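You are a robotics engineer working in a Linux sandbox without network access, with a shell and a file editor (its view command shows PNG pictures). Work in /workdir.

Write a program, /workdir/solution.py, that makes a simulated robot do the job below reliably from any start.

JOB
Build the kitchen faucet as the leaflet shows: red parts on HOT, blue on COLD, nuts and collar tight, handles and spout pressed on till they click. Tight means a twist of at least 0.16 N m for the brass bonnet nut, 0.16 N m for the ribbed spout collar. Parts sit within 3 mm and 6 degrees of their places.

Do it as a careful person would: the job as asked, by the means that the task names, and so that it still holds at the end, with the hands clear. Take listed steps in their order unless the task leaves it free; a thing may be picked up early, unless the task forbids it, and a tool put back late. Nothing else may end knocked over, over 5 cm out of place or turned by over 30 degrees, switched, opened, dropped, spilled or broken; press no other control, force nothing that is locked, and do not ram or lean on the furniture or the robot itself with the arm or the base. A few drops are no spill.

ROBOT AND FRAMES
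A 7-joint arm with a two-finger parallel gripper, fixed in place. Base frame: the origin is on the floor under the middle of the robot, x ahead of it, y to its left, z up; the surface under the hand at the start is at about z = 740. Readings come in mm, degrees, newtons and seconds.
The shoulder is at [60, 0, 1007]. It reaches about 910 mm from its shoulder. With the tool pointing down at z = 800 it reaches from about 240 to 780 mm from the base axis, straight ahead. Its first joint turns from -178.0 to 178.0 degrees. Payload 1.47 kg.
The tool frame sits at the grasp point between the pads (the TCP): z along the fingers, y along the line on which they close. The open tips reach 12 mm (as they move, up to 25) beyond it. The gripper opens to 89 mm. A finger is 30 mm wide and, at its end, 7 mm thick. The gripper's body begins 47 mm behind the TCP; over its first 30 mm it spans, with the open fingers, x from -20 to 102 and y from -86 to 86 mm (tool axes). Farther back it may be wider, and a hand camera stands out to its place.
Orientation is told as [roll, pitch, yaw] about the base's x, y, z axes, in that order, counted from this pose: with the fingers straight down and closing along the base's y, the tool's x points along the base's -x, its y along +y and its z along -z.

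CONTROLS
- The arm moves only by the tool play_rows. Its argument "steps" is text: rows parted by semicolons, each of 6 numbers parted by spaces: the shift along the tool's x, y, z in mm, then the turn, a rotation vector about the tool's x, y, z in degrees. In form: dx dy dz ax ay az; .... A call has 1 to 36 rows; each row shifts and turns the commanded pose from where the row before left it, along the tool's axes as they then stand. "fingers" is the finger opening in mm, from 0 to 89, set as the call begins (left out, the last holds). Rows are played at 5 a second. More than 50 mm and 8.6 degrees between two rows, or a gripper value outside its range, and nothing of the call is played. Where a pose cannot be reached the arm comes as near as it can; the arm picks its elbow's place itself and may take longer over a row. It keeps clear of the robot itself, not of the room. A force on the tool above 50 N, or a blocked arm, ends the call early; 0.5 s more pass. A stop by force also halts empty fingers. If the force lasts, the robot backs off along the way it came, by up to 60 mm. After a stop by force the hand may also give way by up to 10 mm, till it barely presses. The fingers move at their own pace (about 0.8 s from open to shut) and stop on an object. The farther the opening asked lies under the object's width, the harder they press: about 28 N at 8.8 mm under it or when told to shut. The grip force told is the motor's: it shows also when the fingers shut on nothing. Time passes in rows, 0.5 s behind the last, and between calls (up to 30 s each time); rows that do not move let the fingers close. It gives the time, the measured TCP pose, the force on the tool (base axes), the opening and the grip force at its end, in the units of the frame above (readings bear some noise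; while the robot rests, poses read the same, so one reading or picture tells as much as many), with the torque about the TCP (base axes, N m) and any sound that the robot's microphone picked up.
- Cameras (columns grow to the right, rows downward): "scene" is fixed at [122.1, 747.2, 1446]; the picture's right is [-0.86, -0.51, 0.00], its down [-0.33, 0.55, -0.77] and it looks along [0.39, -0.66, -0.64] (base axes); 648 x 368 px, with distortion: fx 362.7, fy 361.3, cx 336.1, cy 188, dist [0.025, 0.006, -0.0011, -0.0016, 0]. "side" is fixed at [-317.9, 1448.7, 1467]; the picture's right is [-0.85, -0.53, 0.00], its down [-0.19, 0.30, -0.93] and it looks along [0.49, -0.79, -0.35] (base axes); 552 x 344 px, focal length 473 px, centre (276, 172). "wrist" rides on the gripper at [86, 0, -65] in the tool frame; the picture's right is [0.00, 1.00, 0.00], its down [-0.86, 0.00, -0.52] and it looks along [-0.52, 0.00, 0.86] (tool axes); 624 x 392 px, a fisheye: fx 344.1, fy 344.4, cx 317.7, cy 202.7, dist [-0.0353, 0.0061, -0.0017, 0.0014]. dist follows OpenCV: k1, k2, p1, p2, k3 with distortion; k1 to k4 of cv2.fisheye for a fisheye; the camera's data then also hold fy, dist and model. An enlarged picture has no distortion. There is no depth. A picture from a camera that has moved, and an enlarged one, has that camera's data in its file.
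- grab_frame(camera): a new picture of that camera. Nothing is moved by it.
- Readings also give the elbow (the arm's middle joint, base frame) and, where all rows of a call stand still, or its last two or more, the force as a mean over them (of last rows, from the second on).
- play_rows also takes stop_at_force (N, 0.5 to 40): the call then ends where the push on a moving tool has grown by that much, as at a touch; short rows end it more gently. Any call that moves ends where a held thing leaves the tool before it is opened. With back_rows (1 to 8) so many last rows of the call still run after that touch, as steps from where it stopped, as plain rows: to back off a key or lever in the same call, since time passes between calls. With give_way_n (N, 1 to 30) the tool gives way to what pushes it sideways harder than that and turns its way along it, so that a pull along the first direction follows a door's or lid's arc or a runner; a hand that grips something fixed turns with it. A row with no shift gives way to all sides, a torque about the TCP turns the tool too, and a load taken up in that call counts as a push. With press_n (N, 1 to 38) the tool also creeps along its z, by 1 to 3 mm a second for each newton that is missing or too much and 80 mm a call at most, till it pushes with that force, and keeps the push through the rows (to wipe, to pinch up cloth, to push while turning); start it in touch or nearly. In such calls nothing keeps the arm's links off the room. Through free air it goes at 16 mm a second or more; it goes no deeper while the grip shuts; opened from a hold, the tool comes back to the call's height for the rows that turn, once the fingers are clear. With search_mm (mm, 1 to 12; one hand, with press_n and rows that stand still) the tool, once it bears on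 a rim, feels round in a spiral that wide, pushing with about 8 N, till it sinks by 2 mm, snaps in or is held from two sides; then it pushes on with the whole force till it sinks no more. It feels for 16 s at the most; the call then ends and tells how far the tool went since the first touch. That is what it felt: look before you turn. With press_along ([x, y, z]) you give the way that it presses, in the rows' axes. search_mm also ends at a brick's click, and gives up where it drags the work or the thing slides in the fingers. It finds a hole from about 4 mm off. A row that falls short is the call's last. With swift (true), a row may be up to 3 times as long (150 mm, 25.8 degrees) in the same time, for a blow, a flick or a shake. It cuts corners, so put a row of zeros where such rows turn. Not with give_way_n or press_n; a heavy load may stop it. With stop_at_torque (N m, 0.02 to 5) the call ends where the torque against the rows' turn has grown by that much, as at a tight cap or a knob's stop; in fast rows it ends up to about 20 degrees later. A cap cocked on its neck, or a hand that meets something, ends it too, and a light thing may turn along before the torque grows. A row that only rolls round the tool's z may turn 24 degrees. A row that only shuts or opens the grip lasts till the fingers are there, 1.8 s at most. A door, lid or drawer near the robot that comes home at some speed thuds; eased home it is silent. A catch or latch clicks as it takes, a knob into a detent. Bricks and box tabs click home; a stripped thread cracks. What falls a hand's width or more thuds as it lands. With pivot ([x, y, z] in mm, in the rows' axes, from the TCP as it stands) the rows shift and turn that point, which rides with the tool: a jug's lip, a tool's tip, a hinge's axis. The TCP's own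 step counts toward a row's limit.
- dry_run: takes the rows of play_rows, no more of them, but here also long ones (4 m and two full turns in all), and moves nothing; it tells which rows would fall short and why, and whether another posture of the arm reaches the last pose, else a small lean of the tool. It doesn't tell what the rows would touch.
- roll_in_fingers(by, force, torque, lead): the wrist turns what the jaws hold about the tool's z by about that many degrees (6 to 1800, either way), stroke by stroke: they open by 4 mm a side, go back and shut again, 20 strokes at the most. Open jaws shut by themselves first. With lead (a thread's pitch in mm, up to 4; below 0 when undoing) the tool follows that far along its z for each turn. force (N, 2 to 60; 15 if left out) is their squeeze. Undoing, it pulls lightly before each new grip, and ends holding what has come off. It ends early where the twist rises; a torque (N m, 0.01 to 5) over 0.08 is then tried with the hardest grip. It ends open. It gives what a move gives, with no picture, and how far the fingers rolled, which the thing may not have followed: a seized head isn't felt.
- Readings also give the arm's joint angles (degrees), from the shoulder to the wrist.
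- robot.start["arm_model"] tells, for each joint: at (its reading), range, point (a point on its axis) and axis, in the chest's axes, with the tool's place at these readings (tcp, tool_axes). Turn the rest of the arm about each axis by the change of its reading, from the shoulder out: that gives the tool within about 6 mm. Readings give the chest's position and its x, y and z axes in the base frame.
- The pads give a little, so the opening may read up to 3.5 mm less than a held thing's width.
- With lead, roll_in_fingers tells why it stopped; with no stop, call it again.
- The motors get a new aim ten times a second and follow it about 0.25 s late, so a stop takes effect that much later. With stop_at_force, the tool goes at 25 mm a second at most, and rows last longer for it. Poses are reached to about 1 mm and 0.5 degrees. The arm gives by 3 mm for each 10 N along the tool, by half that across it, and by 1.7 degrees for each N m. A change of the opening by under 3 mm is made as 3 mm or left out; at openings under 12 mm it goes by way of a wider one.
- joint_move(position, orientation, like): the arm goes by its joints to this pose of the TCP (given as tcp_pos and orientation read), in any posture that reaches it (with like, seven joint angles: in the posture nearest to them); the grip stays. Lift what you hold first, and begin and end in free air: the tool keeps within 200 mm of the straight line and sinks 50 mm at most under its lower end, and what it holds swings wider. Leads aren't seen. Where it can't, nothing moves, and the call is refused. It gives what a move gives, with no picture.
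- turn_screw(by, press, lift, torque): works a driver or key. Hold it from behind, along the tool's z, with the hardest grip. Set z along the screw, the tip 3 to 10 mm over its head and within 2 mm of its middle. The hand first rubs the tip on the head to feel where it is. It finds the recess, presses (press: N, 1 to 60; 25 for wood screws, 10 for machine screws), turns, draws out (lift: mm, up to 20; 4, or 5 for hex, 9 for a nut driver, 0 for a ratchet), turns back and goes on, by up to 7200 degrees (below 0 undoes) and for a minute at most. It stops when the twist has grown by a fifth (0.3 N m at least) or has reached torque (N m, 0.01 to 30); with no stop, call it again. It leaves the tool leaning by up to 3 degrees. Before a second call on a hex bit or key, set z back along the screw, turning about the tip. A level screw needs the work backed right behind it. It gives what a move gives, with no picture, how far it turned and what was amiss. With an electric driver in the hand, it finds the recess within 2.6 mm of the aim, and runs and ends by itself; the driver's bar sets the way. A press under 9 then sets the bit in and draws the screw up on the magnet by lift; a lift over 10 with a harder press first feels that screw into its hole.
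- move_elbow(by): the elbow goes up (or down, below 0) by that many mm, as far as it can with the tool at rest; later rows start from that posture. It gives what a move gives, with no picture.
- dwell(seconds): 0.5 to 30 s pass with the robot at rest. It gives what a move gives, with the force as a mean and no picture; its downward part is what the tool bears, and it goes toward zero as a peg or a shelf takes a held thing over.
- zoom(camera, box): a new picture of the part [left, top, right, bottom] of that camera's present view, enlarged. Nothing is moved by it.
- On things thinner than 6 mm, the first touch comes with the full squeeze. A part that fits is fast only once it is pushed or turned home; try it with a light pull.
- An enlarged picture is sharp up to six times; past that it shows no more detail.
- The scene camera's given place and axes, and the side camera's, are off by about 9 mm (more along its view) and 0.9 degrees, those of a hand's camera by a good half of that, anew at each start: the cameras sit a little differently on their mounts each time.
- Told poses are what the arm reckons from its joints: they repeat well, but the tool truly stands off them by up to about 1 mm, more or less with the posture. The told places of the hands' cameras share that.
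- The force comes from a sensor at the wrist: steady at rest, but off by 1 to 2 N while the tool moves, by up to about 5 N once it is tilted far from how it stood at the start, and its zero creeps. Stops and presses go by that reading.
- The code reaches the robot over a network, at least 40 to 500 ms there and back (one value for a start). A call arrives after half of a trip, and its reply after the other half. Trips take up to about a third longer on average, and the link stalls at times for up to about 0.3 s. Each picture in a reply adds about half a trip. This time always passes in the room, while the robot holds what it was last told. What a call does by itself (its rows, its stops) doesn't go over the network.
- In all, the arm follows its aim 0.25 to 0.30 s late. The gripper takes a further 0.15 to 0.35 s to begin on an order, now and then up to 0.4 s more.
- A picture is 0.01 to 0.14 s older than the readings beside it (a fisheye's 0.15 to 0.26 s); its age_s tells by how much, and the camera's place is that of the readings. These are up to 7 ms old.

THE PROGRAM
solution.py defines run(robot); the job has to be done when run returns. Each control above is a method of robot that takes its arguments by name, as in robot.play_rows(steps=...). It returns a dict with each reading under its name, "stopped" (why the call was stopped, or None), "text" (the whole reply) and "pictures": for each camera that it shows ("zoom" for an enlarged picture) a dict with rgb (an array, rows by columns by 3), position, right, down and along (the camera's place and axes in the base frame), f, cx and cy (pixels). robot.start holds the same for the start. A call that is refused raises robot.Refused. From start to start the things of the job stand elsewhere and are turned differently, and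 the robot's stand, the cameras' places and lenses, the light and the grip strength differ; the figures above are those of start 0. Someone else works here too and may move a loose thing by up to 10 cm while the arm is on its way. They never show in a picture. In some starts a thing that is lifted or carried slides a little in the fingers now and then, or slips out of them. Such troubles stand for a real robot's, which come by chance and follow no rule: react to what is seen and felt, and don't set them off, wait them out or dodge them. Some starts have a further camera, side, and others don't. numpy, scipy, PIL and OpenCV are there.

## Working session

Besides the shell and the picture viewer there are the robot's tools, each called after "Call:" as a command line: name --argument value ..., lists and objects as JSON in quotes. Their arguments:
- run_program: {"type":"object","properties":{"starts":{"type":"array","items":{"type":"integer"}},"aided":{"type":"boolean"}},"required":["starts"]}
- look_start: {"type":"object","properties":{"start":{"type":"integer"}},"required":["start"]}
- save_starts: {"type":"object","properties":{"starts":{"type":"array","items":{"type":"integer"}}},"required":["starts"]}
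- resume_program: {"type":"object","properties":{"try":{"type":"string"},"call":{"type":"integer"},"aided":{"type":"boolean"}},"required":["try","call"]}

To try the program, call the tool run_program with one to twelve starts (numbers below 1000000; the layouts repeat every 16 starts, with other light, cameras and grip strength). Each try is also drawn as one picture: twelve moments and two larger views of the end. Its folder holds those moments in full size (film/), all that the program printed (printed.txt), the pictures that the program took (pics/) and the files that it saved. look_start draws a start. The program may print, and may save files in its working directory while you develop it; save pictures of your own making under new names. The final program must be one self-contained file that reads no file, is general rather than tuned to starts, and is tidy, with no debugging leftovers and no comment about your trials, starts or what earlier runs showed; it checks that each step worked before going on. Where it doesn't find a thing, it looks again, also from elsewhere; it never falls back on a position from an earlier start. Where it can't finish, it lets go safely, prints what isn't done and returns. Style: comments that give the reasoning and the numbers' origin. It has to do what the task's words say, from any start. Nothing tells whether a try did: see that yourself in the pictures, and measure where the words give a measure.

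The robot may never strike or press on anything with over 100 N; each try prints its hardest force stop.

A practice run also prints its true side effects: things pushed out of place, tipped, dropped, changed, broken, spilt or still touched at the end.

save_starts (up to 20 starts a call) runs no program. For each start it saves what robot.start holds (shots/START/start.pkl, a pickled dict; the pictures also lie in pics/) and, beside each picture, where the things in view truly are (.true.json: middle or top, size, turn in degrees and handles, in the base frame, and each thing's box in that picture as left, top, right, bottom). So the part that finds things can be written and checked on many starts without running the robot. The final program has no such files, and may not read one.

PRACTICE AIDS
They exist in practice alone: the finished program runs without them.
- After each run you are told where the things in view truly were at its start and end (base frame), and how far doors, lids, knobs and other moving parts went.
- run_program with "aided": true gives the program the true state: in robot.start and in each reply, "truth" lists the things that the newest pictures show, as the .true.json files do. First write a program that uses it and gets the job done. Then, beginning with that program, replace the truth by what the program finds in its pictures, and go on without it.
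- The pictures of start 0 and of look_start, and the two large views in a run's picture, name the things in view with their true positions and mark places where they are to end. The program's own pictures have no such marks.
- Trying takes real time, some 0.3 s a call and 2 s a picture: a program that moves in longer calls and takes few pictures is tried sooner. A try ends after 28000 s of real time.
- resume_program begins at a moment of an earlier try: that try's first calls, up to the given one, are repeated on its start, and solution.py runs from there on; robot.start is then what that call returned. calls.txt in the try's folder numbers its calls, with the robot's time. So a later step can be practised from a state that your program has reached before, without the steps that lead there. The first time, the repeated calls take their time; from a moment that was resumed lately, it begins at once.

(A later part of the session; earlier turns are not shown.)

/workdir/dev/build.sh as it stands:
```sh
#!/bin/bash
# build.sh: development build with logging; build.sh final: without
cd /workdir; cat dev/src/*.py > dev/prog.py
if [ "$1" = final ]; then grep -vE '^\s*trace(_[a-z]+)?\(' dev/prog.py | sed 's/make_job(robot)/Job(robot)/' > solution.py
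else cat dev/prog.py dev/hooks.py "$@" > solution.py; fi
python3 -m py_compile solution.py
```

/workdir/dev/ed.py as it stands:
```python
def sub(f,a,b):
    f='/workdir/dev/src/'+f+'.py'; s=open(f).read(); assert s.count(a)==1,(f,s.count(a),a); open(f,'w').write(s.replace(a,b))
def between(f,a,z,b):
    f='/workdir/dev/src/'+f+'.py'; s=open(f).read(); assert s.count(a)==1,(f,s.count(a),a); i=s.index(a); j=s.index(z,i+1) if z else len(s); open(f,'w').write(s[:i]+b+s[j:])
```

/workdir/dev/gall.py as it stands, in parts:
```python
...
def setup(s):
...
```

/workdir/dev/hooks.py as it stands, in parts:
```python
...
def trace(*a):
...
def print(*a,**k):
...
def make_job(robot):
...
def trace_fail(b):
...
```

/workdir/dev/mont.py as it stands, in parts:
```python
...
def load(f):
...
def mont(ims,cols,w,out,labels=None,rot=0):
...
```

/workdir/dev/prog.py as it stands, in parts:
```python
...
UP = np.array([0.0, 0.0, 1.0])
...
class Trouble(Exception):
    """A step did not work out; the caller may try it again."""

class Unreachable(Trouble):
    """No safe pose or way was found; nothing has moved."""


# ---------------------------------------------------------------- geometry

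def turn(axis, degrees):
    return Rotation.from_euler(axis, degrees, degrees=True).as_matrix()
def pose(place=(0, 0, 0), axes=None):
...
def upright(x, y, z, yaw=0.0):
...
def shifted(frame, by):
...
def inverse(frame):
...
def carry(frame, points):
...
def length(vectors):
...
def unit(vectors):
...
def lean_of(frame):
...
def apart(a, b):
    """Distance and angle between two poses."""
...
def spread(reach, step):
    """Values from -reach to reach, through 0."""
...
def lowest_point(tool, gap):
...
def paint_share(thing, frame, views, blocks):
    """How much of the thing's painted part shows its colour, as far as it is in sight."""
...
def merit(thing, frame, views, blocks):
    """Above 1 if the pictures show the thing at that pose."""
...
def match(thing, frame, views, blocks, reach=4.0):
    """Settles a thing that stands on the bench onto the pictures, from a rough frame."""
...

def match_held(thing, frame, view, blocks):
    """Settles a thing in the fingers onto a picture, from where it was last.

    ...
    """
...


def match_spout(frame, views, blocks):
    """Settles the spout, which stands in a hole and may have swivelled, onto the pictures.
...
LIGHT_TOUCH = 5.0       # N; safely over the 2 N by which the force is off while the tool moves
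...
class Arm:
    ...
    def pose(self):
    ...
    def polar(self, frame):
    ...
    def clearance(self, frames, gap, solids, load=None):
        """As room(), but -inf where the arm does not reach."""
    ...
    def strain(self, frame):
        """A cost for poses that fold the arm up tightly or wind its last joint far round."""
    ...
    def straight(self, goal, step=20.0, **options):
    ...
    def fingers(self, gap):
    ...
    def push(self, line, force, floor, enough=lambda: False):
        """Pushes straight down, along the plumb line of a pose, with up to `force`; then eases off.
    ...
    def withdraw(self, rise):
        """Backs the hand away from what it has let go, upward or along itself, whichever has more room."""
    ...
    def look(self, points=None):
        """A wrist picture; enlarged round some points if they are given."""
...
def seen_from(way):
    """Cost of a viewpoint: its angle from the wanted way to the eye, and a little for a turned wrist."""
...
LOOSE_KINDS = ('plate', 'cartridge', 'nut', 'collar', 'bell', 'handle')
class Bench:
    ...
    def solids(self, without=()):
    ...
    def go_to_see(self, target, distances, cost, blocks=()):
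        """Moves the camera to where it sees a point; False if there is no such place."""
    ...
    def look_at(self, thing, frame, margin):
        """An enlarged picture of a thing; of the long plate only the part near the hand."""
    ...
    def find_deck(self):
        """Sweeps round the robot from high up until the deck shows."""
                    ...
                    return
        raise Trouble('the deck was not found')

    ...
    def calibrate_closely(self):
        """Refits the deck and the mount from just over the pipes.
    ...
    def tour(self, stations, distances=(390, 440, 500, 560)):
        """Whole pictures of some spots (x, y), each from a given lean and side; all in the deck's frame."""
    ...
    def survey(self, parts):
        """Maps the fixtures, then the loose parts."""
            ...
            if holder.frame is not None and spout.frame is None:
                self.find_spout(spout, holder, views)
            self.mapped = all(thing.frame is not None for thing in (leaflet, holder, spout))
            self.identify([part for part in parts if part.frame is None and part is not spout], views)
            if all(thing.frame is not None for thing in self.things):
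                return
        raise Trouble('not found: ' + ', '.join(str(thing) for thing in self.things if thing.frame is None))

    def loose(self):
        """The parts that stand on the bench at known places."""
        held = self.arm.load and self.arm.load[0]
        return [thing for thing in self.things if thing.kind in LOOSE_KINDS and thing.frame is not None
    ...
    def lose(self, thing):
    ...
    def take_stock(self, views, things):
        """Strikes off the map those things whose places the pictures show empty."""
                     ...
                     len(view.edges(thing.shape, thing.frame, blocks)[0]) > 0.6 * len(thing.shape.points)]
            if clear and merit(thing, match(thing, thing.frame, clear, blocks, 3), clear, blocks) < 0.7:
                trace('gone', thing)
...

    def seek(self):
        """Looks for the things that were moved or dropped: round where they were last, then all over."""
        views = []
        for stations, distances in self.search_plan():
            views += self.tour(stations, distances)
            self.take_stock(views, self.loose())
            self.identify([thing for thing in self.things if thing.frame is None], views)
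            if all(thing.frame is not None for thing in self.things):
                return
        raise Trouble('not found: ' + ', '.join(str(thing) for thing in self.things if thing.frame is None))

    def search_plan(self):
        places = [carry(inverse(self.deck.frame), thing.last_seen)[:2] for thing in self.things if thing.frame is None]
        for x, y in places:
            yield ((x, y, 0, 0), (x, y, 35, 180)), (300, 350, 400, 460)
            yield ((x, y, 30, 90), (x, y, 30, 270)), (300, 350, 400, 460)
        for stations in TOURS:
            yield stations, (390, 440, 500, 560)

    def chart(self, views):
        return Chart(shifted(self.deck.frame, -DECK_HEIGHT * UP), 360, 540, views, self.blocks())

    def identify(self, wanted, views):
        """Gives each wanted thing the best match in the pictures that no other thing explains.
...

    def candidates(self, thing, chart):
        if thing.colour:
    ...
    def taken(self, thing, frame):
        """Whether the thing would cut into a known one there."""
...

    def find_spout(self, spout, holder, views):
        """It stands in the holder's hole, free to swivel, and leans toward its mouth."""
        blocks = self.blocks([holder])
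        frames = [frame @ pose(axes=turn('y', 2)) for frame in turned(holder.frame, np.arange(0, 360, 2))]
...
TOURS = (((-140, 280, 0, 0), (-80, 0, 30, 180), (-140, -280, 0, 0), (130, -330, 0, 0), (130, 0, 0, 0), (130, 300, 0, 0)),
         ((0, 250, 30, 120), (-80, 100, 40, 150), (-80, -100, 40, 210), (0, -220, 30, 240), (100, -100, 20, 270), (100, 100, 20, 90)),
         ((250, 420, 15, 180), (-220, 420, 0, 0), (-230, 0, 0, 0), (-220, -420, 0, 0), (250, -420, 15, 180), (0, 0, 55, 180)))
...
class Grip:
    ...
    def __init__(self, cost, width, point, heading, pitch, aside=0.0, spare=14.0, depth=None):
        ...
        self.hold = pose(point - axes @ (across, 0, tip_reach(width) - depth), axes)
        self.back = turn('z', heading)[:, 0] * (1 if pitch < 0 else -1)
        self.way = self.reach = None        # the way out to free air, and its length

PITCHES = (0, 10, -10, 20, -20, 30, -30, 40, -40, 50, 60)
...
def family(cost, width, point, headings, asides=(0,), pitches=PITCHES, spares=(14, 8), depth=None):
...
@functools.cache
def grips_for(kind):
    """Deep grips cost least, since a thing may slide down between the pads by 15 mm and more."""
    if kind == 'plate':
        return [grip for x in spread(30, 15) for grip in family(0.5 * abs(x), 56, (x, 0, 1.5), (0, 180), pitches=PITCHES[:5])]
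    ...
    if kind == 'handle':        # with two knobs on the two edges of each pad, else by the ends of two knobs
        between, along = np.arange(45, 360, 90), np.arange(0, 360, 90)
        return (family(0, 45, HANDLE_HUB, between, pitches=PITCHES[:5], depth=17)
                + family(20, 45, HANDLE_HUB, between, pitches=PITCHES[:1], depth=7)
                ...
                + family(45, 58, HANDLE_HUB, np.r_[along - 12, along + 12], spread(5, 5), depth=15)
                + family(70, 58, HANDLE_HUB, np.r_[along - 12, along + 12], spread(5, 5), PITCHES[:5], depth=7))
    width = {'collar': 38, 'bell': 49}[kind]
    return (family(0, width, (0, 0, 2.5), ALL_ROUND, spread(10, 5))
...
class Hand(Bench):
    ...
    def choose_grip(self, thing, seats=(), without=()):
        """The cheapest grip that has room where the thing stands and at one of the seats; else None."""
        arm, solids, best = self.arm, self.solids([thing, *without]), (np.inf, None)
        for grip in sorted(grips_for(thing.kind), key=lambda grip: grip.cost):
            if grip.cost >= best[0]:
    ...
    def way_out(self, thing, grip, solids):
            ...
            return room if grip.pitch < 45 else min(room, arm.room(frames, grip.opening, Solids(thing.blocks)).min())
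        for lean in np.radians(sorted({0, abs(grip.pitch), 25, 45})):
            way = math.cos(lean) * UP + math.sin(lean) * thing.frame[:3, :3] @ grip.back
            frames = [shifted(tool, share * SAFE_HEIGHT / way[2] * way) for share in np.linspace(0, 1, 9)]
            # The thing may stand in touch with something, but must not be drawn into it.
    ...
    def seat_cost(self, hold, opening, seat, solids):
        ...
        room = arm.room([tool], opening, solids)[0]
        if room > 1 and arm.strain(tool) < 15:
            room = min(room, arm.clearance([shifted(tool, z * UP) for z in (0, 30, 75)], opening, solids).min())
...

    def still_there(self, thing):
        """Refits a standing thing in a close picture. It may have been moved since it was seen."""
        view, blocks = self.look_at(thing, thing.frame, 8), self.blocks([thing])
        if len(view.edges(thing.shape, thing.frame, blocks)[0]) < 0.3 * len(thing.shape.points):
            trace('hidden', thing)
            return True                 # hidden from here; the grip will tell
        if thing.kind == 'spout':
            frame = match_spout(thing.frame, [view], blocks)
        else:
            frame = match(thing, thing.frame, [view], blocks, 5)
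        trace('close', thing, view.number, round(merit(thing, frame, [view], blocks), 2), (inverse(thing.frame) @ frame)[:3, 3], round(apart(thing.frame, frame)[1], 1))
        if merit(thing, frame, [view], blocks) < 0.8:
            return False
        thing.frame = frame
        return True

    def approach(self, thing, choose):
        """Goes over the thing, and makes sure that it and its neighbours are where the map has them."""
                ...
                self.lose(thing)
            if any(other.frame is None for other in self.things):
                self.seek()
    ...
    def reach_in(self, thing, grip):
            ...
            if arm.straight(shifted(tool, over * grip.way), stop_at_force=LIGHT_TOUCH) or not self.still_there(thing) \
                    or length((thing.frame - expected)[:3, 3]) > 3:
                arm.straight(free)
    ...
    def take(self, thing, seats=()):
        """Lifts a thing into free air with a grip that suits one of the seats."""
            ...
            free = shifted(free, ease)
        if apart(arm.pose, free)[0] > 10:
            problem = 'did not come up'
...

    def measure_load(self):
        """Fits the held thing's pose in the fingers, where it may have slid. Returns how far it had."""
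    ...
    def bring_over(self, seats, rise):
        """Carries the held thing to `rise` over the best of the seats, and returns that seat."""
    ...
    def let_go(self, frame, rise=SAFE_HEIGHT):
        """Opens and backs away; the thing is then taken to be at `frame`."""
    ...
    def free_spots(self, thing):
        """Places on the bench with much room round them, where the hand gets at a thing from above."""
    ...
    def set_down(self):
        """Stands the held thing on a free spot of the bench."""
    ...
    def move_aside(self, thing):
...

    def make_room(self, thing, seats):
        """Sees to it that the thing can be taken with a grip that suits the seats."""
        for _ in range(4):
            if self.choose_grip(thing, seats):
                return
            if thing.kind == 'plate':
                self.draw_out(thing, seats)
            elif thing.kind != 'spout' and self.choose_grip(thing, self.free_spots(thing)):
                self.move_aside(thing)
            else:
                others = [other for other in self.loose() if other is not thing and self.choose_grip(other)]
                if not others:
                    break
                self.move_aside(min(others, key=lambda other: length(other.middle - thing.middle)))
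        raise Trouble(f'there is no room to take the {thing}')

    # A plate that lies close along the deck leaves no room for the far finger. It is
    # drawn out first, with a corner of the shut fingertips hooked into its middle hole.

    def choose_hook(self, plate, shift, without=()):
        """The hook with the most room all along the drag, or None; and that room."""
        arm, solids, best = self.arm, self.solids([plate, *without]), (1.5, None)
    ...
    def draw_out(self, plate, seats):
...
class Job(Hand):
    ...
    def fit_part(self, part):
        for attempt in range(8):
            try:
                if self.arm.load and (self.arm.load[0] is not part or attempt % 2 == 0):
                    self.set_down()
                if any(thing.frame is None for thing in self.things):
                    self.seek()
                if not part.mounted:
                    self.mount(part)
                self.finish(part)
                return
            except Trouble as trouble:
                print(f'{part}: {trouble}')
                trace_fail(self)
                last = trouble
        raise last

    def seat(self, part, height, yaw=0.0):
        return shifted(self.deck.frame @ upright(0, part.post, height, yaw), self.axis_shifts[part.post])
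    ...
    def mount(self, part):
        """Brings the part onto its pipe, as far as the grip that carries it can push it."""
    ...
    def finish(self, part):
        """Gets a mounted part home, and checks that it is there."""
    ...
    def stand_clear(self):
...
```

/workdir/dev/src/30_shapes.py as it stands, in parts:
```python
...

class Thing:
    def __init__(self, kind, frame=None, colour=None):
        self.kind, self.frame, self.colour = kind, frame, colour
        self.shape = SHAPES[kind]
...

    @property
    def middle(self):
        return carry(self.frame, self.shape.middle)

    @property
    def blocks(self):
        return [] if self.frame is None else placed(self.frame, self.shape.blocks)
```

```bash
cd /workdir/dev && python3 - <<'E'
from ed import *
sub('10_head','''class Unreachable(Trouble):
    """No safe pose or way was found; nothing has moved."""
''','''class Unreachable(Trouble):
    """No safe pose or way was found; nothing has moved."""


class Missing(Trouble):
    """A thing was looked for everywhere, in vain."""
''')
sub('30_shapes','''

class Thing:''','''
# How the two top-heavy parts lie when they have fallen over, against an upright frame under
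# their middle: the cartridge on its body, the handle on the rim of its foot and two knobs or one.
FALLEN = {'cartridge': [pose((-31, 0, 10.1), turn('y', 90))],
          'handle': [pose((-18, 0, 10.8), turn('y', 64) @ turn('z', 45)), pose((-14, 0, 8.8), turn('y', 47))]}


class Thing:''')
sub('30_shapes','''    @property
    def blocks(self):''','''    @property
    def fallen(self):
        return lean_of(self.frame) > 20

    @property
    def blocks(self):''')
sub('45_finding','def match_held(','''def match_fallen(thing, place, views, blocks, reach):
    """Settles a thing that has fallen over onto the pictures, from a rough place on the bench."""
    frames = [frame @ rest for frame in turned(place, range(0, 360, 10)) for rest in FALLEN[thing.kind]]
    frame, _ = search(thing.shape, views, frames, lattice(spread(reach, 2), spread(reach, 2)), blocks, 2)
    return fit(thing.shape, views, frame, (5, 5, 0.5, 3, 3, 10), blocks, (3, 1.5, 0.7), pose(carry(frame, thing.shape.middle)))[0]


def match_held(''')
# bench
sub('60_bench','''        raise Trouble('the deck was not found')''','''        raise Missing('the deck was not found')''')
sub('60_bench','''            self.identify([part for part in parts if part.frame is None and part is not spout], views)
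            if all(thing.frame is not None for thing in self.things):
                return
        raise Trouble('not found: ' + ', '.join(str(thing) for thing in self.things if thing.frame is None))
''','''            self.identify([part for part in parts if part.frame is None and part is not spout], views)
            if not self.lost():
                return
        raise Missing('not found: ' + ', '.join(map(str, self.lost())))

    def lost(self):
        return [thing for thing in self.things if thing.frame is None]
''')
between('60_bench','    def seek(self):','    def chart','''    def seek(self):
        """Looks for the things that were moved or dropped: round where they were last, then all over."""
        views = []
        for stations, distances in self.search_plan():
            views += self.tour(stations, distances)
            self.take_stock(views, self.loose())
            for thing in self.lost():
                if thing.kind == 'spout':
                    self.find_spout(thing, views)
            self.identify([thing for thing in self.lost() if thing.kind != 'spout'], views, anyhow=True)
            if not self.lost():
                return
        raise Missing('not found: ' + ', '.join(map(str, self.lost())))

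    def search_plan(self):
        places = [carry(inverse(self.deck.frame), thing.last_seen)[:2] for thing in self.lost()]
        for x, y in places:
            yield ((x, y, 0, 0), (x, y, 35, 180)), (300, 350, 400, 460)
            yield ((x, y, 30, 90), (x, y, 30, 270)), (300, 350, 400, 460)
        for stations in TOURS:
            yield stations, (390, 440, 500, 560)

''')
between('60_bench','    def identify(self','    def candidates','''    def identify(self, wanted, views, anyhow=False):
        """Gives each wanted thing the best match in the pictures that no other thing explains.

        Where no match is good enough, the likely ones get a close look.
        anyhow: the things may have fallen over, which only a close look can tell.
        """
        chart, blocks, matches = self.chart(views), self.blocks(), []
        for thing in {str(thing): thing for thing in wanted}.values():
            for rank, frame in enumerate(self.candidates(thing, chart)):
                if not self.taken(thing, frame):
                    frame = match(thing, frame, views, blocks, 40 if thing.kind == 'leaflet' else 4)
                    score = merit(thing, frame, views, blocks)
                    if anyhow and thing.kind in FALLEN:
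                        score = min(0.8 + 0.05 * (score - rank), 0.99)
                    matches.append((score, str(thing), frame))
        for score, name, frame in sorted(matches, key=lambda item: -item[0]):
            thing = next((thing for thing in wanted if str(thing) == name and thing.frame is None), None)
            if thing is None or score < 0.6 or self.taken(thing, frame):
                continue
            if score < 1 and thing.kind in LOOSE_KINDS:
                frame, score = self.check_closely(thing, frame)
            if score > 1:
                thing.frame = frame

    def check_closely(self, thing, frame):
        """Matches a thing in an enlarged picture from above. Returns its pose and the match's merit."""
        blocks, reach = self.blocks(), 16 if thing.kind in FALLEN else 6
        if not self.go_to_see(carry(frame, thing.shape.middle), (300, 350, 400, 460), seen_from(UP), blocks):
            return frame, 0.0
        view = self.look_at(thing, frame, 2 * reach)
        frame, score = self.match_loose(thing, frame, view, reach)
        trace('checked', thing, view.number, frame[:2, 3], round(lean_of(frame)), round(score, 2))
        return frame, score

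    def match_loose(self, thing, frame, view, reach):
        """A loose thing's pose near a rough one, standing or fallen over, and the match's merit."""
        blocks = self.blocks([thing])
        place = upright(*carry(frame, thing.shape.middle)[:2], self.level)
        frames = [match(thing, frame if lean_of(frame) < 20 else place, [view], blocks, reach)]
        if thing.kind in FALLEN:
            frames.append(match_fallen(thing, place, [view], blocks, reach))
        trace('   rests', [round(merit(thing, frame, [view], blocks), 2) for frame in frames])
        return max(((frame, merit(thing, frame, [view], blocks)) for frame in frames), key=lambda item: item[1])

''')
sub('60_bench','''    def find_spout(self, spout, holder, views):
        """It stands in the holder's hole, free to swivel, and leans toward its mouth."""
''','''    def find_spout(self, spout, views):
        """It stands in the holder's hole, free to swivel, and leans toward its mouth."""
        holder = next(thing for thing in self.things if thing.kind == 'holder')
''')
sub('60_bench','self.find_spout(spout, holder, views)','self.find_spout(spout, views)')
sub('60_bench','''            if clear and merit(''','''            if clear and not thing.fallen and merit(''')
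# grips
sub('70_grips','''        self.back = turn('z', heading)[:, 0] * (1 if pitch < 0 else -1)
''','')
sub('70_grips','''def grips_for(kind):
    """Deep grips cost least, since a thing may slide down between the pads by 15 mm and more."""
''','''def grips_for(kind, fallen=False):
    """Deep grips cost least, since a thing may slide down between the pads by 15 mm and more."""
    between, along = np.arange(45, 360, 90), np.arange(0, 360, 90)      # a handle's knobs
    if fallen:      # the hand leans one way to take it and the other way to stand it up
        slants = (30, -30, 40, -40, 50, -50, 60, -60)
        if kind == 'cartridge':
            return [grip for z in (24, 27) for grip in family(z, 20, z * UP, (0, 180), (-10, 10), slants[2:], depth=6)]
        return [grip for depth in (14, 10) for width, headings in ((45, between), (58, along))
                for grip in family(-3 * depth, width, HANDLE_HUB, headings, pitches=slants, depth=depth)]
''')
sub('70_grips','''        between, along = np.arange(45, 360, 90), np.arange(0, 360, 90)
        return (family(0, 45''','''        return (family(0, 45''')
sub('70_grips','''                + family(70, 58, HANDLE_HUB, np.r_[along - 12, along + 12], spread(5, 5), PITCHES[:5], depth=7))''',
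'''                + family(70, 58, HANDLE_HUB, np.r_[along - 12, along + 12], spread(5, 5), PITCHES[:5], depth=7)
                + family(100, 58, HANDLE_HUB, np.r_[along - 12, along, along + 12], spread(10, 5), PITCHES[:3], depth=4.5))''')
# hand
sub('80_hand',"sorted(grips_for(thing.kind), key","sorted(grips_for(thing.kind, thing.fallen), key")
sub('80_hand','''        for lean in np.radians(sorted({0, abs(grip.pitch), 25, 45})):
            way = math.cos(lean) * UP + math.sin(lean) * thing.frame[:3, :3] @ grip.back
''','''        # The way may lean along the pads: with the hand, or a little against it, out from under an edge.
        pitch = arm.polar(tool)[4]
        back = unit(tool[:3, 0] * (1, 1, 0)) * (1 if pitch < -1 else -1)
        for lean in np.radians(sorted({0, round(abs(pitch)), 25, 45}) + [10, -10]):
            way = math.cos(lean) * UP + math.sin(lean) * back
''')
sub('80_hand',"        if room > 1 and arm.strain(tool) < 15:","        if room > 1 and arm.strain(tool) < 15 and lowest_point(tool, opening - 8) > self.level + 1:")
between('80_hand','    def still_there','    def approach','''    def still_there(self, thing):
        """Refits a thing in a close picture. It may have been moved since it was seen."""
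        view, blocks = self.look_at(thing, thing.frame, 8), self.blocks([thing])
        if len(view.edges(thing.shape, thing.frame, blocks)[0]) < 0.3 * len(thing.shape.points):
            trace('hidden', thing)
            return True                 # hidden from here; the grip will tell
        if thing.kind == 'spout':
            frame = match_spout(thing.frame, [view], blocks)
            score = merit(thing, frame, [view], blocks)
        else:
            frame, score = self.match_loose(thing, thing.frame, view, 5)
        trace('close', thing, view.number, round(score, 2), (inverse(thing.frame) @ frame)[:3, 3], round(apart(thing.frame, frame)[1], 1))
        if score > 0.8:
            thing.frame = frame
        return score > 0.8

''')
sub('80_hand',"            if any(other.frame is None for other in self.things):","            if self.lost():")
sub('80_hand','''                    or length((thing.frame - expected)[:3, 3]) > 3:''','''                    or np.any(np.array(apart(thing.frame, expected)) > (3, 8)):''')
between('80_hand',"        if apart(arm.pose, free)[0] > 10:","    def measure_load",'''        stuck = apart(arm.pose, free)[0] > 10
        # What has slid far may hang by little. It is put back and taken anew, if the hand has room for that.
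        slid = not stuck and self.measure_load() > 8 and thing.kind != 'spout'
        back = thing.frame @ inverse(arm.load[1])
        if stuck or slid and arm.clearance([back], grip.opening, self.solids())[0] > 0:
            arm.straight(shifted(back, 4 * UP), stop_at_force=LIGHT_TOUCH)
            arm.push(arm.pose, 3, arm.pose[2, 3] - 8)
            self.let_go(thing.frame)
            raise Trouble(f'the {thing} ' + ('did not come up' if stuck else 'slid in the fingers'))

''')
between('80_hand',"    def make_room","    # A plate that lies",'''    def make_room(self, thing, seats):
        """Sees to it that the thing can be taken with a grip that suits the seats."""
        for _ in range(5):
            if self.choose_grip(thing, seats):
                return
            if thing.kind == 'plate':
                self.draw_out(thing, seats)
                continue
            # Either it is first stood somewhere else, or up to three neighbours are.
            goals = seats if thing.kind == 'spout' else seats + self.free_spots(thing)
            near = sorted((other for other in self.loose() if other is not thing),
                          key=lambda other: length(other.middle - thing.middle))[:3]
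            groups = (group for count in range(4) for group in itertools.combinations(near, count))
            group = next((group for group in groups if self.choose_grip(thing, goals, group)), None)
            if group is None:
                break
            self.move_aside(next((other for other in group if self.choose_grip(other)), thing))
        self.lose(thing)        # a fresh look may show it otherwise
        raise Trouble(f'there is no room to take the {thing}')

''')
between('90_job',"        for attempt in range(8):","    def seat(",'''        for attempt in range(8):
            try:
                if self.arm.load and (self.arm.load[0] is not part or attempt % 2 == 0):
                    self.set_down()
                if self.lost():
                    self.seek()
                if not part.mounted:
                    self.mount(part)
                return self.finish(part)
            except Trouble as trouble:
                trace_fail(self)
                if attempt == 7 or isinstance(trouble, Missing):
                    raise
                print(f'{part}: {trouble}; trying again')

''')
E
./build.sh && grep -n "\.back\b" src/*.py; cat > x.py <<'E'
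from gall import *
for d,n,col in (('030_start51',51,'red'),('030_start51',52,'red'),('030_start51',53,'red'),('030_start51',54,'red'),('030_start51',44,'red')):
    v=loadview(f'/workdir/runs/{d}/view{n:03d}.pkl'); b=loadck(f'/workdir/runs/{d}/ck_step1.pkl')
    t=[t for t in b.things if t.kind=='cartridge' and t.colour==col][0]
    f0=upright(467.45,-705.67,b.level) if n>44 else t.frame
    prog.trace=print; t0=time.time(); f,s=b.match_loose(t,f0,v,16); print(n,s,lean_of(f),carry(f,t.shape.middle),time.time()-t0,b.level)
    cv2.imwrite(f'/tmp/v{n}.png',overlay(v,[(t.shape,f)])[...,::-1])
os.system('python3 mont.py 4 400 0 /tmp/v5[1-4].png')
E
python3 x.py; grep -vE '^      [pq]' ../runs/029_start47/log.txt | grep -A16 'met something' | head -24 | cut -c1-150
```

```text
   rests [np.float64(1.15), 0.0]
51 1.1466898761354039 0.0 [ 469.61 -707.85  766.24] 0.571648359298706 735.4891910580658
   rests [np.float64(0.88), np.float64(1.59)]
52 1.5943530906966115 84.48105082181459 [ 463.07 -696.73  739.09] 0.4577350616455078 735.4891910580658
   rests [np.float64(0.97), np.float64(2.39)]
53 2.3880745047053447 95.87824419727934 [ 483.82 -709.42  745.08] 0.40715980529785156 735.4891910580658
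   rests [np.float64(0.69), np.float64(1.95)]
54 1.9461427067891157 94.62547073242271 [ 469.44 -708.27  750.  ] 0.41444826126098633 735.4891910580658
   rests [np.float64(3.18), np.float64(1.32)]
44 3.1798256403379104 7.824964720612764e-06 [ 460.26 -669.66  766.24] 0.4805886745452881 735.4891910580658
!! blue handle: the hand met something on its way to the blue handle
    reach_in < grasp < take < mount < fit_part
  ## at failure 1044.9 [539.1, -426.9, 858.7] [-0.2, -10.0, 94.0] F [0.5, -0.1, 0.3] M [0.02, 0.07, 0.0] gap 59.1 
grip blue handle 16.9 (-10, 45, 59, np.int64(14))
grip blue handle 16.9 (-10, 45, 59, np.int64(14))
close blue handle 78 0.0 [ 3.33 -2.07  0.  ] 10.6
checked blue handle 81 [ 576.75 -362.51] 1.24
grip blue handle 54.2 (-30, 58, 72, np.float64(50.0))
close blue handle 82 0.75 [-1.76  4.84  0.  ] 19.8
checked blue handle 85 [ 576.69 -362.08] 1.28
grip blue handle 54.1 (-30, 58, 72, np.float64(50.0))
close blue handle 86 0.85 [-7.43 -1.59  0.  ] 9.4
grip blue handle 39.0 (-20, 45, 59, np.int64(24))
close blue handle 87 0.47 [5.83 1.94 0.  ] 10.6
checked blue handle 90 [ 576.64 -362.2 ] 1.32
grip blue handle 54.2 (-30, 58, 72, np.float64(50.0))
close blue handle 91 0.75 [-3.67  3.59  0.  ] 8.5
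```

View /tmp/a.png

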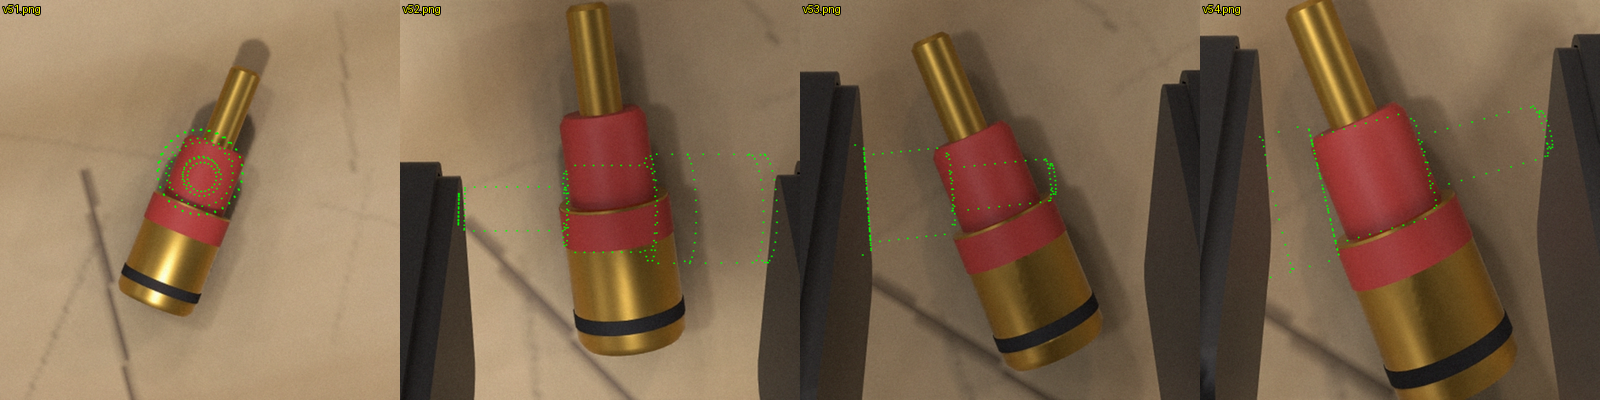

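```bash
cd /workdir/dev && cat > x.py <<'E'
from gall import *
d='030_start51'; b=loadck(f'/workdir/runs/{d}/ck_step1.pkl'); t=[t for t in b.things if t.kind=='cartridge' and t.colour=='red'][0]
for n in (51,53):
    v=loadview(f'/workdir/runs/{d}/view{n:03d}.pkl'); place=upright(467.45,-705.67,b.level); bl=b.blocks([t])
    for g in (2,1):
        out=[]
        for fr in turned(place,range(0,360,10)):
            f,s=search(t.shape,[v],[fr@FALLEN['cartridge'][0]],lattice(spread(16,g),spread(16,g)),bl,g); out.append((s,f))
        print(n,g,np.array([o[0] for o in out]))
    res=[]
    for s,f in out:
        f=fit(t.shape,[v],f,(5,5,0,0,0,10),bl,(3,1.5,.7),pose(carry(f,t.shape.middle)))[0]; res.append((agreement(t.shape,[v],f,lattice(),bl,.5)[0],paint_share(t,f,[v],bl),f))
    print(np.array([r[0] for r in res])); print(np.array([r[1] for r in res]))
    f=max(res,key=lambda r:r[0]*r[1])[2]
    cv2.imwrite(f'/tmp/v{n}.png',overlay(v,[(t.shape,f)])[...,::-1])
os.system('python3 mont.py 4 400 0 /tmp/v5[13].png')
E
python3 x.py
```

```text
51 2 [0.28 0.31 0.31 0.27 0.3  0.19 0.15 0.08 0.13 0.13 0.11 0.1  0.16 0.12 0.16 0.2  0.23 0.29 0.3  0.31 0.27 0.24 0.23 0.15 0.11 0.12 0.1  0.13 0.23 0.12 0.17 0.16 0.16 0.18 0.23 0.29]
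51 1 [0.3  0.3  0.26 0.26 0.25 0.18 0.13 0.14 0.18 0.24 0.28 0.2  0.16 0.12 0.15 0.16 0.16 0.24 0.32 0.3  0.25 0.22 0.27 0.17 0.11 0.14 0.2  0.31 0.47 0.24 0.18 0.12 0.11 0.14 0.18 0.25]
[0.29 0.31 0.24 0.25 0.21 0.16 0.12 0.09 0.16 0.25 0.25 0.18 0.13 0.09 0.1  0.13 0.12 0.24 0.32 0.29 0.18 0.2  0.23 0.14 0.11 0.12 0.2  0.4  0.61 0.26 0.15 0.07 0.06 0.11 0.15 0.25]
[0.36 0.3  0.4  0.13 0.66 0.93 0.77 0.76 0.77 0.76 0.53 0.81 0.66 0.42 0.72 0.67 0.58 0.87 0.95 0.   0.   0.27 0.32 0.16 0.55 0.59 0.59 0.48 0.75 0.39 0.59 0.55 0.52 0.57 0.14 0.36]
53 2 [0.4  0.35 0.26 0.21 0.22 0.18 0.12 0.09 0.1  0.13 0.16 0.15 0.1  0.14 0.14 0.22 0.37 0.43 0.43 0.39 0.31 0.27 0.21 0.23 0.2  0.16 0.28 0.31 0.37 0.24 0.17 0.09 0.14 0.21 0.31 0.38]
53 1 [0.4  0.33 0.2  0.19 0.16 0.15 0.1  0.08 0.12 0.15 0.18 0.16 0.1  0.09 0.14 0.2  0.28 0.4  0.36 0.33 0.28 0.2  0.18 0.17 0.15 0.15 0.27 0.38 0.48 0.25 0.15 0.09 0.14 0.22 0.25 0.34]
[0.23 0.22 0.21 0.15 0.14 0.09 0.06 0.05 0.06 0.11 0.15 0.14 0.06 0.05 0.12 0.13 0.22 0.31 0.23 0.21 0.16 0.14 0.1  0.11 0.09 0.07 0.2  0.41 0.6  0.19 0.07 0.07 0.09 0.13 0.16 0.23]
[0.   0.32 0.86 0.64 0.72 0.75 0.87 0.47 0.33 0.53 0.43 0.87 0.   0.2  0.09 0.74 0.4  0.49 0.35 0.16 0.09 0.31 0.31 0.64 0.66 0.58 0.68 0.71 0.87 0.6  0.39 0.57 0.   0.   0.   0.  ]
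```

View /tmp/a.png

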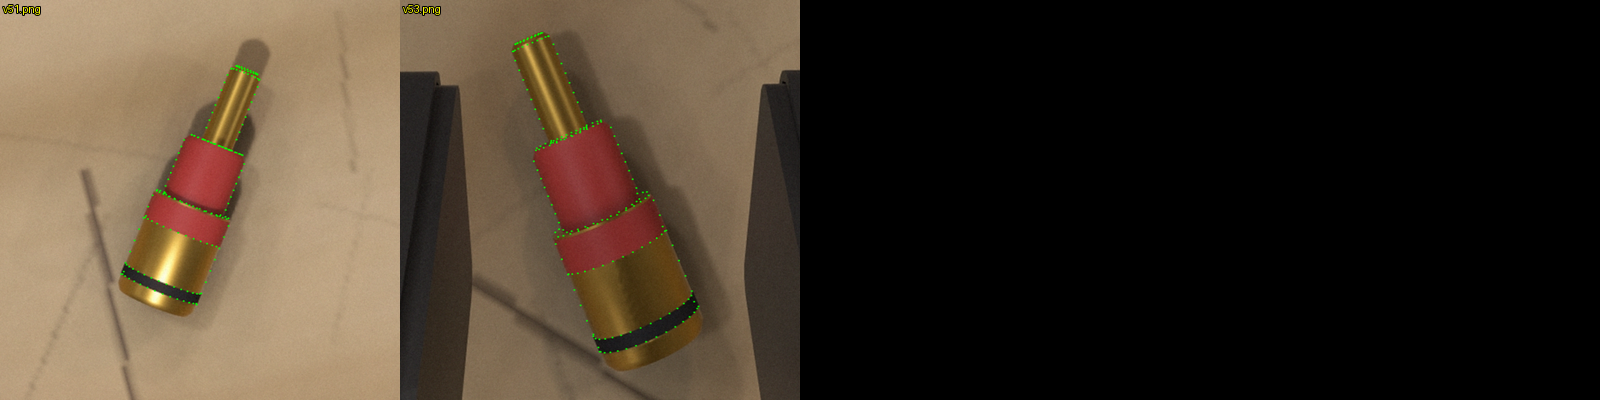

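```bash
cd /workdir/dev && python3 - <<'E'
from ed import *
between('45_finding','def match_fallen(','def match_held','''def match_fallen(thing, place, views, blocks, reach):
    """Settles a thing that has fallen over onto the pictures, from a rough place on the bench."""
    shape, found = thing.shape, []
    for rest in FALLEN[thing.kind]:
        frames = [frame @ rest for frame in turned(place, range(0, 360, 6))]
        frame, _ = search(shape, views, frames, lattice(spread(reach, 1), spread(reach, 1)), blocks)
        found.append(fit(shape, views, frame, (5, 5, 0.5, 3, 3, 10), blocks, (2, 1, 0.6), pose(carry(frame, shape.middle)))[0])
    return found


''')
between('60_bench','    def match_loose','    def candidates','''    def match_loose(self, thing, frame, view, reach):
        """A loose thing's pose near a rough one, standing or fallen over, and the match's merit."""
        blocks = self.blocks([thing])
        place = upright(*carry(frame, thing.shape.middle)[:2], self.level)
        frames = [match(thing, frame if lean_of(frame) < 20 else place, [view], blocks, reach)]
        if thing.kind in FALLEN:
            frames += match_fallen(thing, place, [view], blocks, reach)
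        # Among so many poses a wrong one reaches 0.3 by chance; the right one reaches about 0.6.
        scores = [agreement(thing.shape, [view], frame, lattice(), blocks, 0.5)[0] for frame in frames]
        trace('   rests', np.array(scores))
        frame = frames[int(np.argmax(scores)) if max(scores) > 0.38 else 0]
        return frame, merit(thing, frame, [view], blocks)

''')
E
./build.sh; cat > x.py <<'E'
from gall import *
d='029_start47'; b=loadck(f'/workdir/runs/{d}/ck_step9.pkl'); 
for o in b.things: o.shape=SHAPES[o.kind]
t=[t for t in b.things if t.kind=='handle' and t.colour=='blue'][0]; fs=[]
for n in (81,82,85,86,87,91):
    v=loadview(f'/workdir/runs/{d}/view{n:03d}.pkl'); place=upright(576.7,-362.3,b.level)
    prog.trace=print; t0=time.time(); f,s=b.match_loose(t,place,v,16); print(n,s,lean_of(f),f[2,:3],f[:3,3]-b.level*UP,time.time()-t0)
    cv2.imwrite(f'/tmp/v{n}.png',overlay(v,[(t.shape,f)])[...,::-1]); fs.append(f'/tmp/v{n}.png')
os.system('python3 mont.py 6 300 0 '+' '.join(fs))
E
python3 x.py
```

```text
   rests [0.09 0.14 0.53]
81 2.2600732367608636 46.83674055576325 [-0.73 -0.    0.68] [ 589.86 -346.49    8.5 ] 3.944202184677124
   rests [0.07 0.16 0.59]
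82 2.421046283031821 47.08101226930619 [-0.73 -0.    0.68] [ 590.15 -346.4     8.19] 3.4997005462646484
   rests [0.13 0.15 0.53]
85 2.227471136371241 46.8705437576365 [-0.73 -0.    0.68] [ 590.04 -346.29    8.25] 3.441632032394409
   rests [0.06 0.19 0.57]
86 2.272301981517015 46.95063185696386 [-0.73  0.    0.68] [ 590.21 -346.53    8.07] 2.9025964736938477
   rests [0.03 0.18 0.57]
87 2.119975768666955 46.75616093457976 [-0.73  0.    0.69] [ 590.16 -346.45    7.78] 2.542285203933716
   rests [0.06 0.15 0.56]
91 2.24529325471932 46.891679498036886 [-0.73  0.    0.68] [ 590.05 -346.29    8.03] 2.615109920501709
```

View /tmp/a.png

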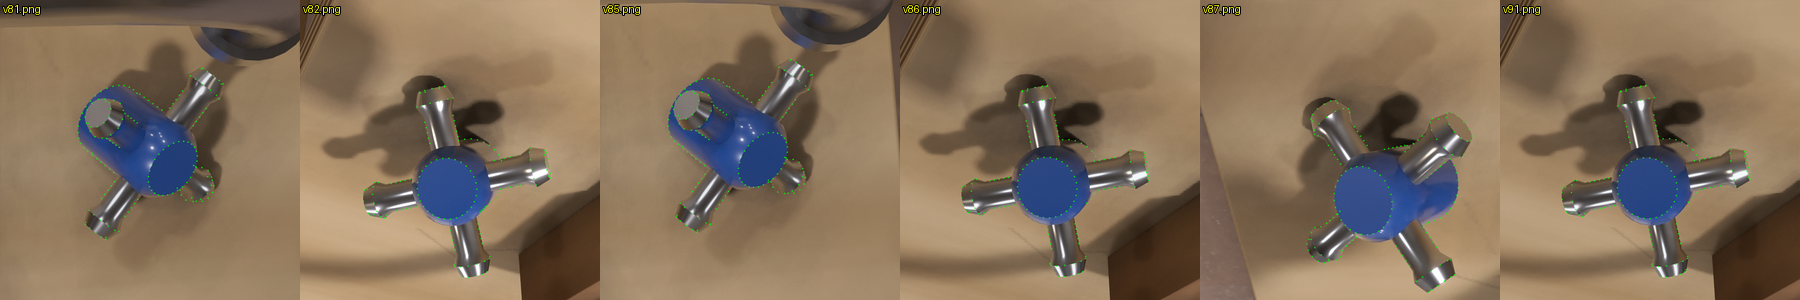

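```bash
cd /workdir/dev && cat > t7.py <<'E'
def run(robot):
    job=make_job(robot); arm=job.arm
    job.find_deck(); job.survey([p for p,_ in job.steps]); job.calibrate_closely()
    rng=np.random.default_rng(int(abs(robot.start['tcp_pos'][0])*10))
    for i,tilt,rise in ((1,0,35),(2,30,15),(9,0,35),(10,55,15),(9,50,40)):
        part,side=job.steps[i]; part.post=side*job.hot_side*VALVE_SPACING
        try:
            job.make_room(part,job.free_spots(part)); job.take(part,job.free_spots(part))
            seat=job.bring_over(job.free_spots(part),rise+10)
            if tilt:
                hold=arm.load[1]; ax=arm.pose[:3,1]; mid=carry(arm.pose@hold,part.shape.middle)
                for sg in (1,-1):
                    R=pose(mid,Rotation.from_rotvec(ax*tilt*sg,degrees=True).as_matrix())@pose(-mid)
                    if arm.clearance([R@arm.pose],job.opening,job.solids())[0]>3: arm.straight(R@arm.pose); break
            arm.straight(shifted(arm.pose,-10*UP),stop_at_force=5)
            arm.load=None; arm.fingers(job.opening); part.frame=seat; arm.withdraw(60); job.lose(part)
            job.seek(); print(part,'dropped',tilt,rise,'-> lean',round(lean_of(part.frame),1),np.round(part.frame[2,:3],2),round(part.frame[2,3]-job.level,1),'off',round(length((part.middle-seat[:3,3])[:2])))
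            for k in range(3):
                if part.fallen:
                    try: job.move_aside(part)
                    except Trouble as e: print('  ',e); trace_fail(job)
                    if arm.load: job.set_down()
                    if part.frame is not None: job.lose(part)
                    job.seek(); print('   now lean',round(lean_of(part.frame),1))
        except Trouble as e:
            print(part,e); trace_fail(job)
            if job.lost(): break
    job.stand_clear()
E
./build.sh dev/t7.py; cat > x.py <<'E'
from gall import *
b,order=setup(4); prog.trace=print
for t in (order[1],order[9]):
    sp=b.free_spots(t)[0]
    for rest in FALLEN[t.kind]:
        for yaw in (0,60,120,180):
            t.frame=sp@upright(0,0,0,yaw)@rest; g=b.choose_grip(t,b.free_spots(t))
            if g: print('   ',yaw,np.round(b.arm.polar(t.frame@g.hold)),round(lowest_point(t.frame@g.hold,g.width)-b.level,1))
E
python3 x.py
```

```text
grip red cartridge 89.2 (-40, 20, 34, 84)
    0 [545. 102. 772. 123.  50.   0.] 2.4
grip red cartridge 109.8 (60, 20, 34, 107)
    60 [541. 103. 773.   2. -30.   0.] 2.4
grip red cartridge 88.3 (-40, 20, 34, 84)
    120 [ 545.  103.  772. -118.   50.    0.] 2.4
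grip red cartridge 86.5 (-40, 20, 34, 84)
    180 [544. 103. 772. -58.  50.   0.] 2.4
grip red handle 23.2 (60, 45, 59, 18)
    0 [298.  53. 772.  -8.  -4.  -0.] 5.9
grip red handle 3.2 (40, 45, 59, -2)
    60 [298.  54. 771.  51. -24.  -0.] 2.0
grip red handle 5.7 (-40, 45, 59, -2)
    120 [292.  54. 771. -69.  24.   0.] 2.0
grip red handle inf None
grip red handle 1.9 (40, 58, 72, -2)
    0 [298.  53. 773.  -8.  -7.   0.] 8.8
grip red handle -6.8 (30, 58, 72, -12)
    60 [297.  53. 773.  52. -17.   0.] 6.7
grip red handle -6.4 (-30, 58, 72, -12)
    120 [293.  54. 773. -69.  17.   0.] 6.7
grip red handle inf None
```

```bash
cd /workdir/dev && python3 - <<'E'
from ed import *
sub('70_grips',"slants = (30, -30, 40, -40, 50, -50, 60, -60)","slants = (30, -30, 40, -40, 50, -50, 60, -60, 70, -70)")
E
./build.sh dev/t7.py
```

```text
(no output)
```

Call:
run_program --starts '[17,20,28,22]' --aided true

```text
start 17: the program ran to its end; ended at 1000 s after 610 calls; force stops 0; side effects: none; picture: runs/034_start17/film.png
truly, at the start (base frame, mm): chrome deck plate middle [307.0, 155.0, 746.0], turned -95.0 degrees; chrome bell cover middle [347.0, 407.0, 758.0], turned -123.0 degrees; blue valve cartridge middle [353.0, -57.0, 771.0], turned -41.0 degrees; chrome bell cover middle [579.0, 471.0, 758.0], turned -77.0 degrees; brass bonnet nut middle [273.0, 456.0, 747.0], turned 19.0 degrees; brass bonnet nut middle [583.0, 334.0, 747.0], turned 41.0 degrees; red cross handle middle [357.0, -187.0, 756.0], turned -145.0 degrees; blue cross handle middle [452.0, -189.0, 756.0], turned 180.0 degrees; ribbed spout collar middle [511.0, 406.0, 755.0], turned -100.0 degrees; gooseneck spout middle [510.0, -172.0, 847.0], turned 0.0 degrees
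truly, at the end (base frame, mm): chrome deck plate middle [307.0, 155.0, 746.0], turned -95.0 degrees; red valve cartridge middle [427.0, 317.0, 750.0], turned -12.0 degrees; chrome bell cover middle [347.0, 407.0, 758.0], turned -123.0 degrees; blue valve cartridge middle [270.0, 293.0, 750.0], turned -24.0 degrees; chrome bell cover middle [579.0, 471.0, 758.0], turned -77.0 degrees; brass bonnet nut middle [273.0, 456.0, 747.0], turned 19.0 degrees; brass bonnet nut middle [583.0, 334.0, 747.0], turned 41.0 degrees; red cross handle middle [346.0, -198.0, 756.0], turned -90.0 degrees; blue cross handle middle [431.0, 446.0, 756.0], turned -1.0 degrees; ribbed spout collar middle [511.0, 406.0, 755.0], turned -100.0 degrees; gooseneck spout middle [510.0, -172.0, 847.0], turned 0.0 degrees
red cartridge dropped 0 35 -> lean 90.8 [-0.99  0.12 -0.01] 11.1 off 40
   no grip for the red cartridge
   now lean 91.3
   no grip for the red cartridge
   now lean 90.9
   no grip for the red cartridge
   now lean 91.4
blue cartridge dropped 30 15 -> lean 91.1 [-0.99 -0.15 -0.02] 11.3 off 50
   no grip for the blue cartridge
   now lean 89.0
   no grip for the blue cartridge
   now lean 88.8
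   no grip for the blue cartridge
   now lean 88.8
red handle dropped 0 35 -> lean 60.3 [-0.61  0.62  0.5 ] 10.0 off 54
   now lean 0.0
blue handle dropped 55 15 -> lean 0.0 [0. 0. 1.] 0.0 off 5
red handle the red handle does not keep its place

start 20: the program ran to its end; ended at 238 s after 133 calls; force stops 0; side effects: none; picture: runs/034_start20/film.png
truly, at the start (base frame, mm): chrome deck plate middle [192.0, 367.0, 746.0], turned -22.0 degrees; red valve cartridge middle [514.0, 415.0, 771.0], turned -47.0 degrees; chrome bell cover middle [58.0, 486.0, 758.0], turned -18.0 degrees; blue valve cartridge middle [364.0, 273.0, 771.0], turned 60.0 degrees; chrome bell cover middle [117.0, 655.0, 758.0], turned -55.0 degrees; brass bonnet nut middle [205.0, 734.0, 747.0], turned 37.0 degrees; brass bonnet nut middle [316.0, 572.0, 747.0], turned -49.0 degrees; red cross handle middle [293.0, 201.0, 756.0], turned 87.0 degrees; blue cross handle middle [467.0, 179.0, 756.0], turned 83.0 degrees; ribbed spout collar middle [42.0, 575.0, 755.0], turned 128.0 degrees; gooseneck spout middle [517.0, 275.0, 847.0], turned 45.0 degrees
truly, at the end (base frame, mm): chrome deck plate middle [192.0, 367.0, 746.0], turned -22.0 degrees; red valve cartridge middle [208.0, 267.0, 771.0], turned -35.0 degrees; chrome bell cover middle [58.0, 486.0, 758.0], turned -18.0 degrees; blue valve cartridge middle [364.0, 273.0, 771.0], turned 60.0 degrees; chrome bell cover middle [117.0, 655.0, 758.0], turned -55.0 degrees; brass bonnet nut middle [205.0, 734.0, 747.0], turned 37.0 degrees; brass bonnet nut middle [316.0, 572.0, 747.0], turned -49.0 degrees; red cross handle middle [293.0, 201.0, 756.0], turned 87.0 degrees; blue cross handle middle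 [467.0, 179.0, 756.0], turned 83.0 degrees; ribbed spout collar middle [42.0, 575.0, 755.0], turned 128.0 degrees; gooseneck spout middle [517.0, 275.0, 847.0], turned 45.0 degrees
red cartridge the arm fell short

start 28: the program ran to its end; ended at 646 s after 329 calls; force stops 0; side effects: none; picture: runs/034_start28/film.png
truly, at the start (base frame, mm): chrome deck plate middle [315.0, 346.0, 746.0], turned 139.0 degrees; red valve cartridge middle [657.0, 455.0, 771.0], turned -115.0 degrees; chrome bell cover middle [111.0, 565.0, 758.0], turned -169.0 degrees; blue valve cartridge middle [385.0, 191.0, 771.0], turned -179.0 degrees; chrome bell cover middle [216.0, 743.0, 758.0], turned 107.0 degrees; brass bonnet nut middle [163.0, 472.0, 747.0], turned 128.0 degrees; brass bonnet nut middle [174.0, 632.0, 747.0], turned -139.0 degrees; red cross handle middle [449.0, 162.0, 756.0], turned -60.0 degrees; blue cross handle middle [541.0, 228.0, 756.0], turned -52.0 degrees; ribbed spout collar middle [54.0, 617.0, 755.0], turned -81.0 degrees; gooseneck spout middle [588.0, 275.0, 847.0], turned 45.0 degrees
truly, at the end (base frame, mm): chrome deck plate middle [315.0, 346.0, 746.0], turned 139.0 degrees; red valve cartridge middle [14.0, 532.0, 771.0], turned 8.0 degrees; chrome bell cover middle [111.0, 565.0, 758.0], turned -169.0 degrees; blue valve cartridge middle [385.0, 191.0, 771.0], turned -179.0 degrees; chrome bell cover middle [216.0, 743.0, 758.0], turned 107.0 degrees; brass bonnet nut middle [163.0, 472.0, 747.0], turned 128.0 degrees; brass bonnet nut middle [174.0, 632.0, 747.0], turned -139.0 degrees; red cross handle middle [449.0, 162.0, 756.0], turned -60.0 degrees; blue cross handle middle [541.0, 228.0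, 756.0], turned -52.0 degrees; ribbed spout collar middle [54.0, 617.0, 755.0], turned -81.0 degrees; gooseneck spout middle [588.0, 275.0, 847.0], turned 45.0 degrees
red cartridge dropped 0 35 -> lean 91.1 [-0.99  0.1  -0.02] 11.3 off 40
   the red cartridge is not where it was
   now lean 89.2
red cartridge not found: red cartridge

start 22: the program ran to its end; ended at 763 s after 413 calls; force stops 0; side effects: faucet hot handle on the floor; picture: runs/034_start22/film.png
truly, at the start (base frame, mm): chrome deck plate middle [293.0, 425.0, 746.0], turned -18.0 degrees; red valve cartridge middle [410.0, 243.0, 771.0], turned 175.0 degrees; chrome bell cover middle [37.0, 588.0, 758.0], turned -64.0 degrees; chrome bell cover middle [194.0, 637.0, 758.0], turned -102.0 degrees; brass bonnet nut middle [135.0, 561.0, 747.0], turned 178.0 degrees; brass bonnet nut middle [184.0, 796.0, 747.0], turned -156.0 degrees; red cross handle middle [564.0, 239.0, 756.0], turned 175.0 degrees; blue cross handle middle [650.0, 414.0, 756.0], turned 108.0 degrees; ribbed spout collar middle [357.0, 650.0, 755.0], turned -82.0 degrees; gooseneck spout middle [624.0, 310.0, 847.0], turned 45.0 degrees
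truly, at the end (base frame, mm): chrome deck plate middle [293.0, 425.0, 746.0], turned -18.0 degrees; red valve cartridge middle [342.0, 235.0, 750.0], turned 162.0 degrees; chrome bell cover middle [37.0, 588.0, 758.0], turned -64.0 degrees; blue valve cartridge middle [354.0, 325.0, 771.0], turned 71.0 degrees; chrome bell cover middle [194.0, 637.0, 758.0], turned -102.0 degrees; brass bonnet nut middle [135.0, 561.0, 747.0], turned 178.0 degrees; brass bonnet nut middle [184.0, 796.0, 747.0], turned -156.0 degrees; red cross handle middle [441.0, 203.0, 17.0], turned 114.0 degrees; blue cross handle middle [650.0, 414.0, 756.0], turned 108.0 degrees; ribbed spout collar middle [357.0, 650.0, 755.0], turned -82.0 degrees; gooseneck spout middle [624.0, 310.0, 847.0], turned 45.0 degrees
red cartridge dropped 0 35 -> lean 90.7 [-0.99  0.15 -0.01] 11.8 off 47
   no grip for the red cartridge
   now lean 89.0
   the red cartridge is not where it was
   now lean 88.9
   the red cartridge is not where it was
   now lean 88.9
blue cartridge dropped 30 15 -> lean 0.0 [0. 0. 1.] 0.0 off 3
red handle not found: red handle
```

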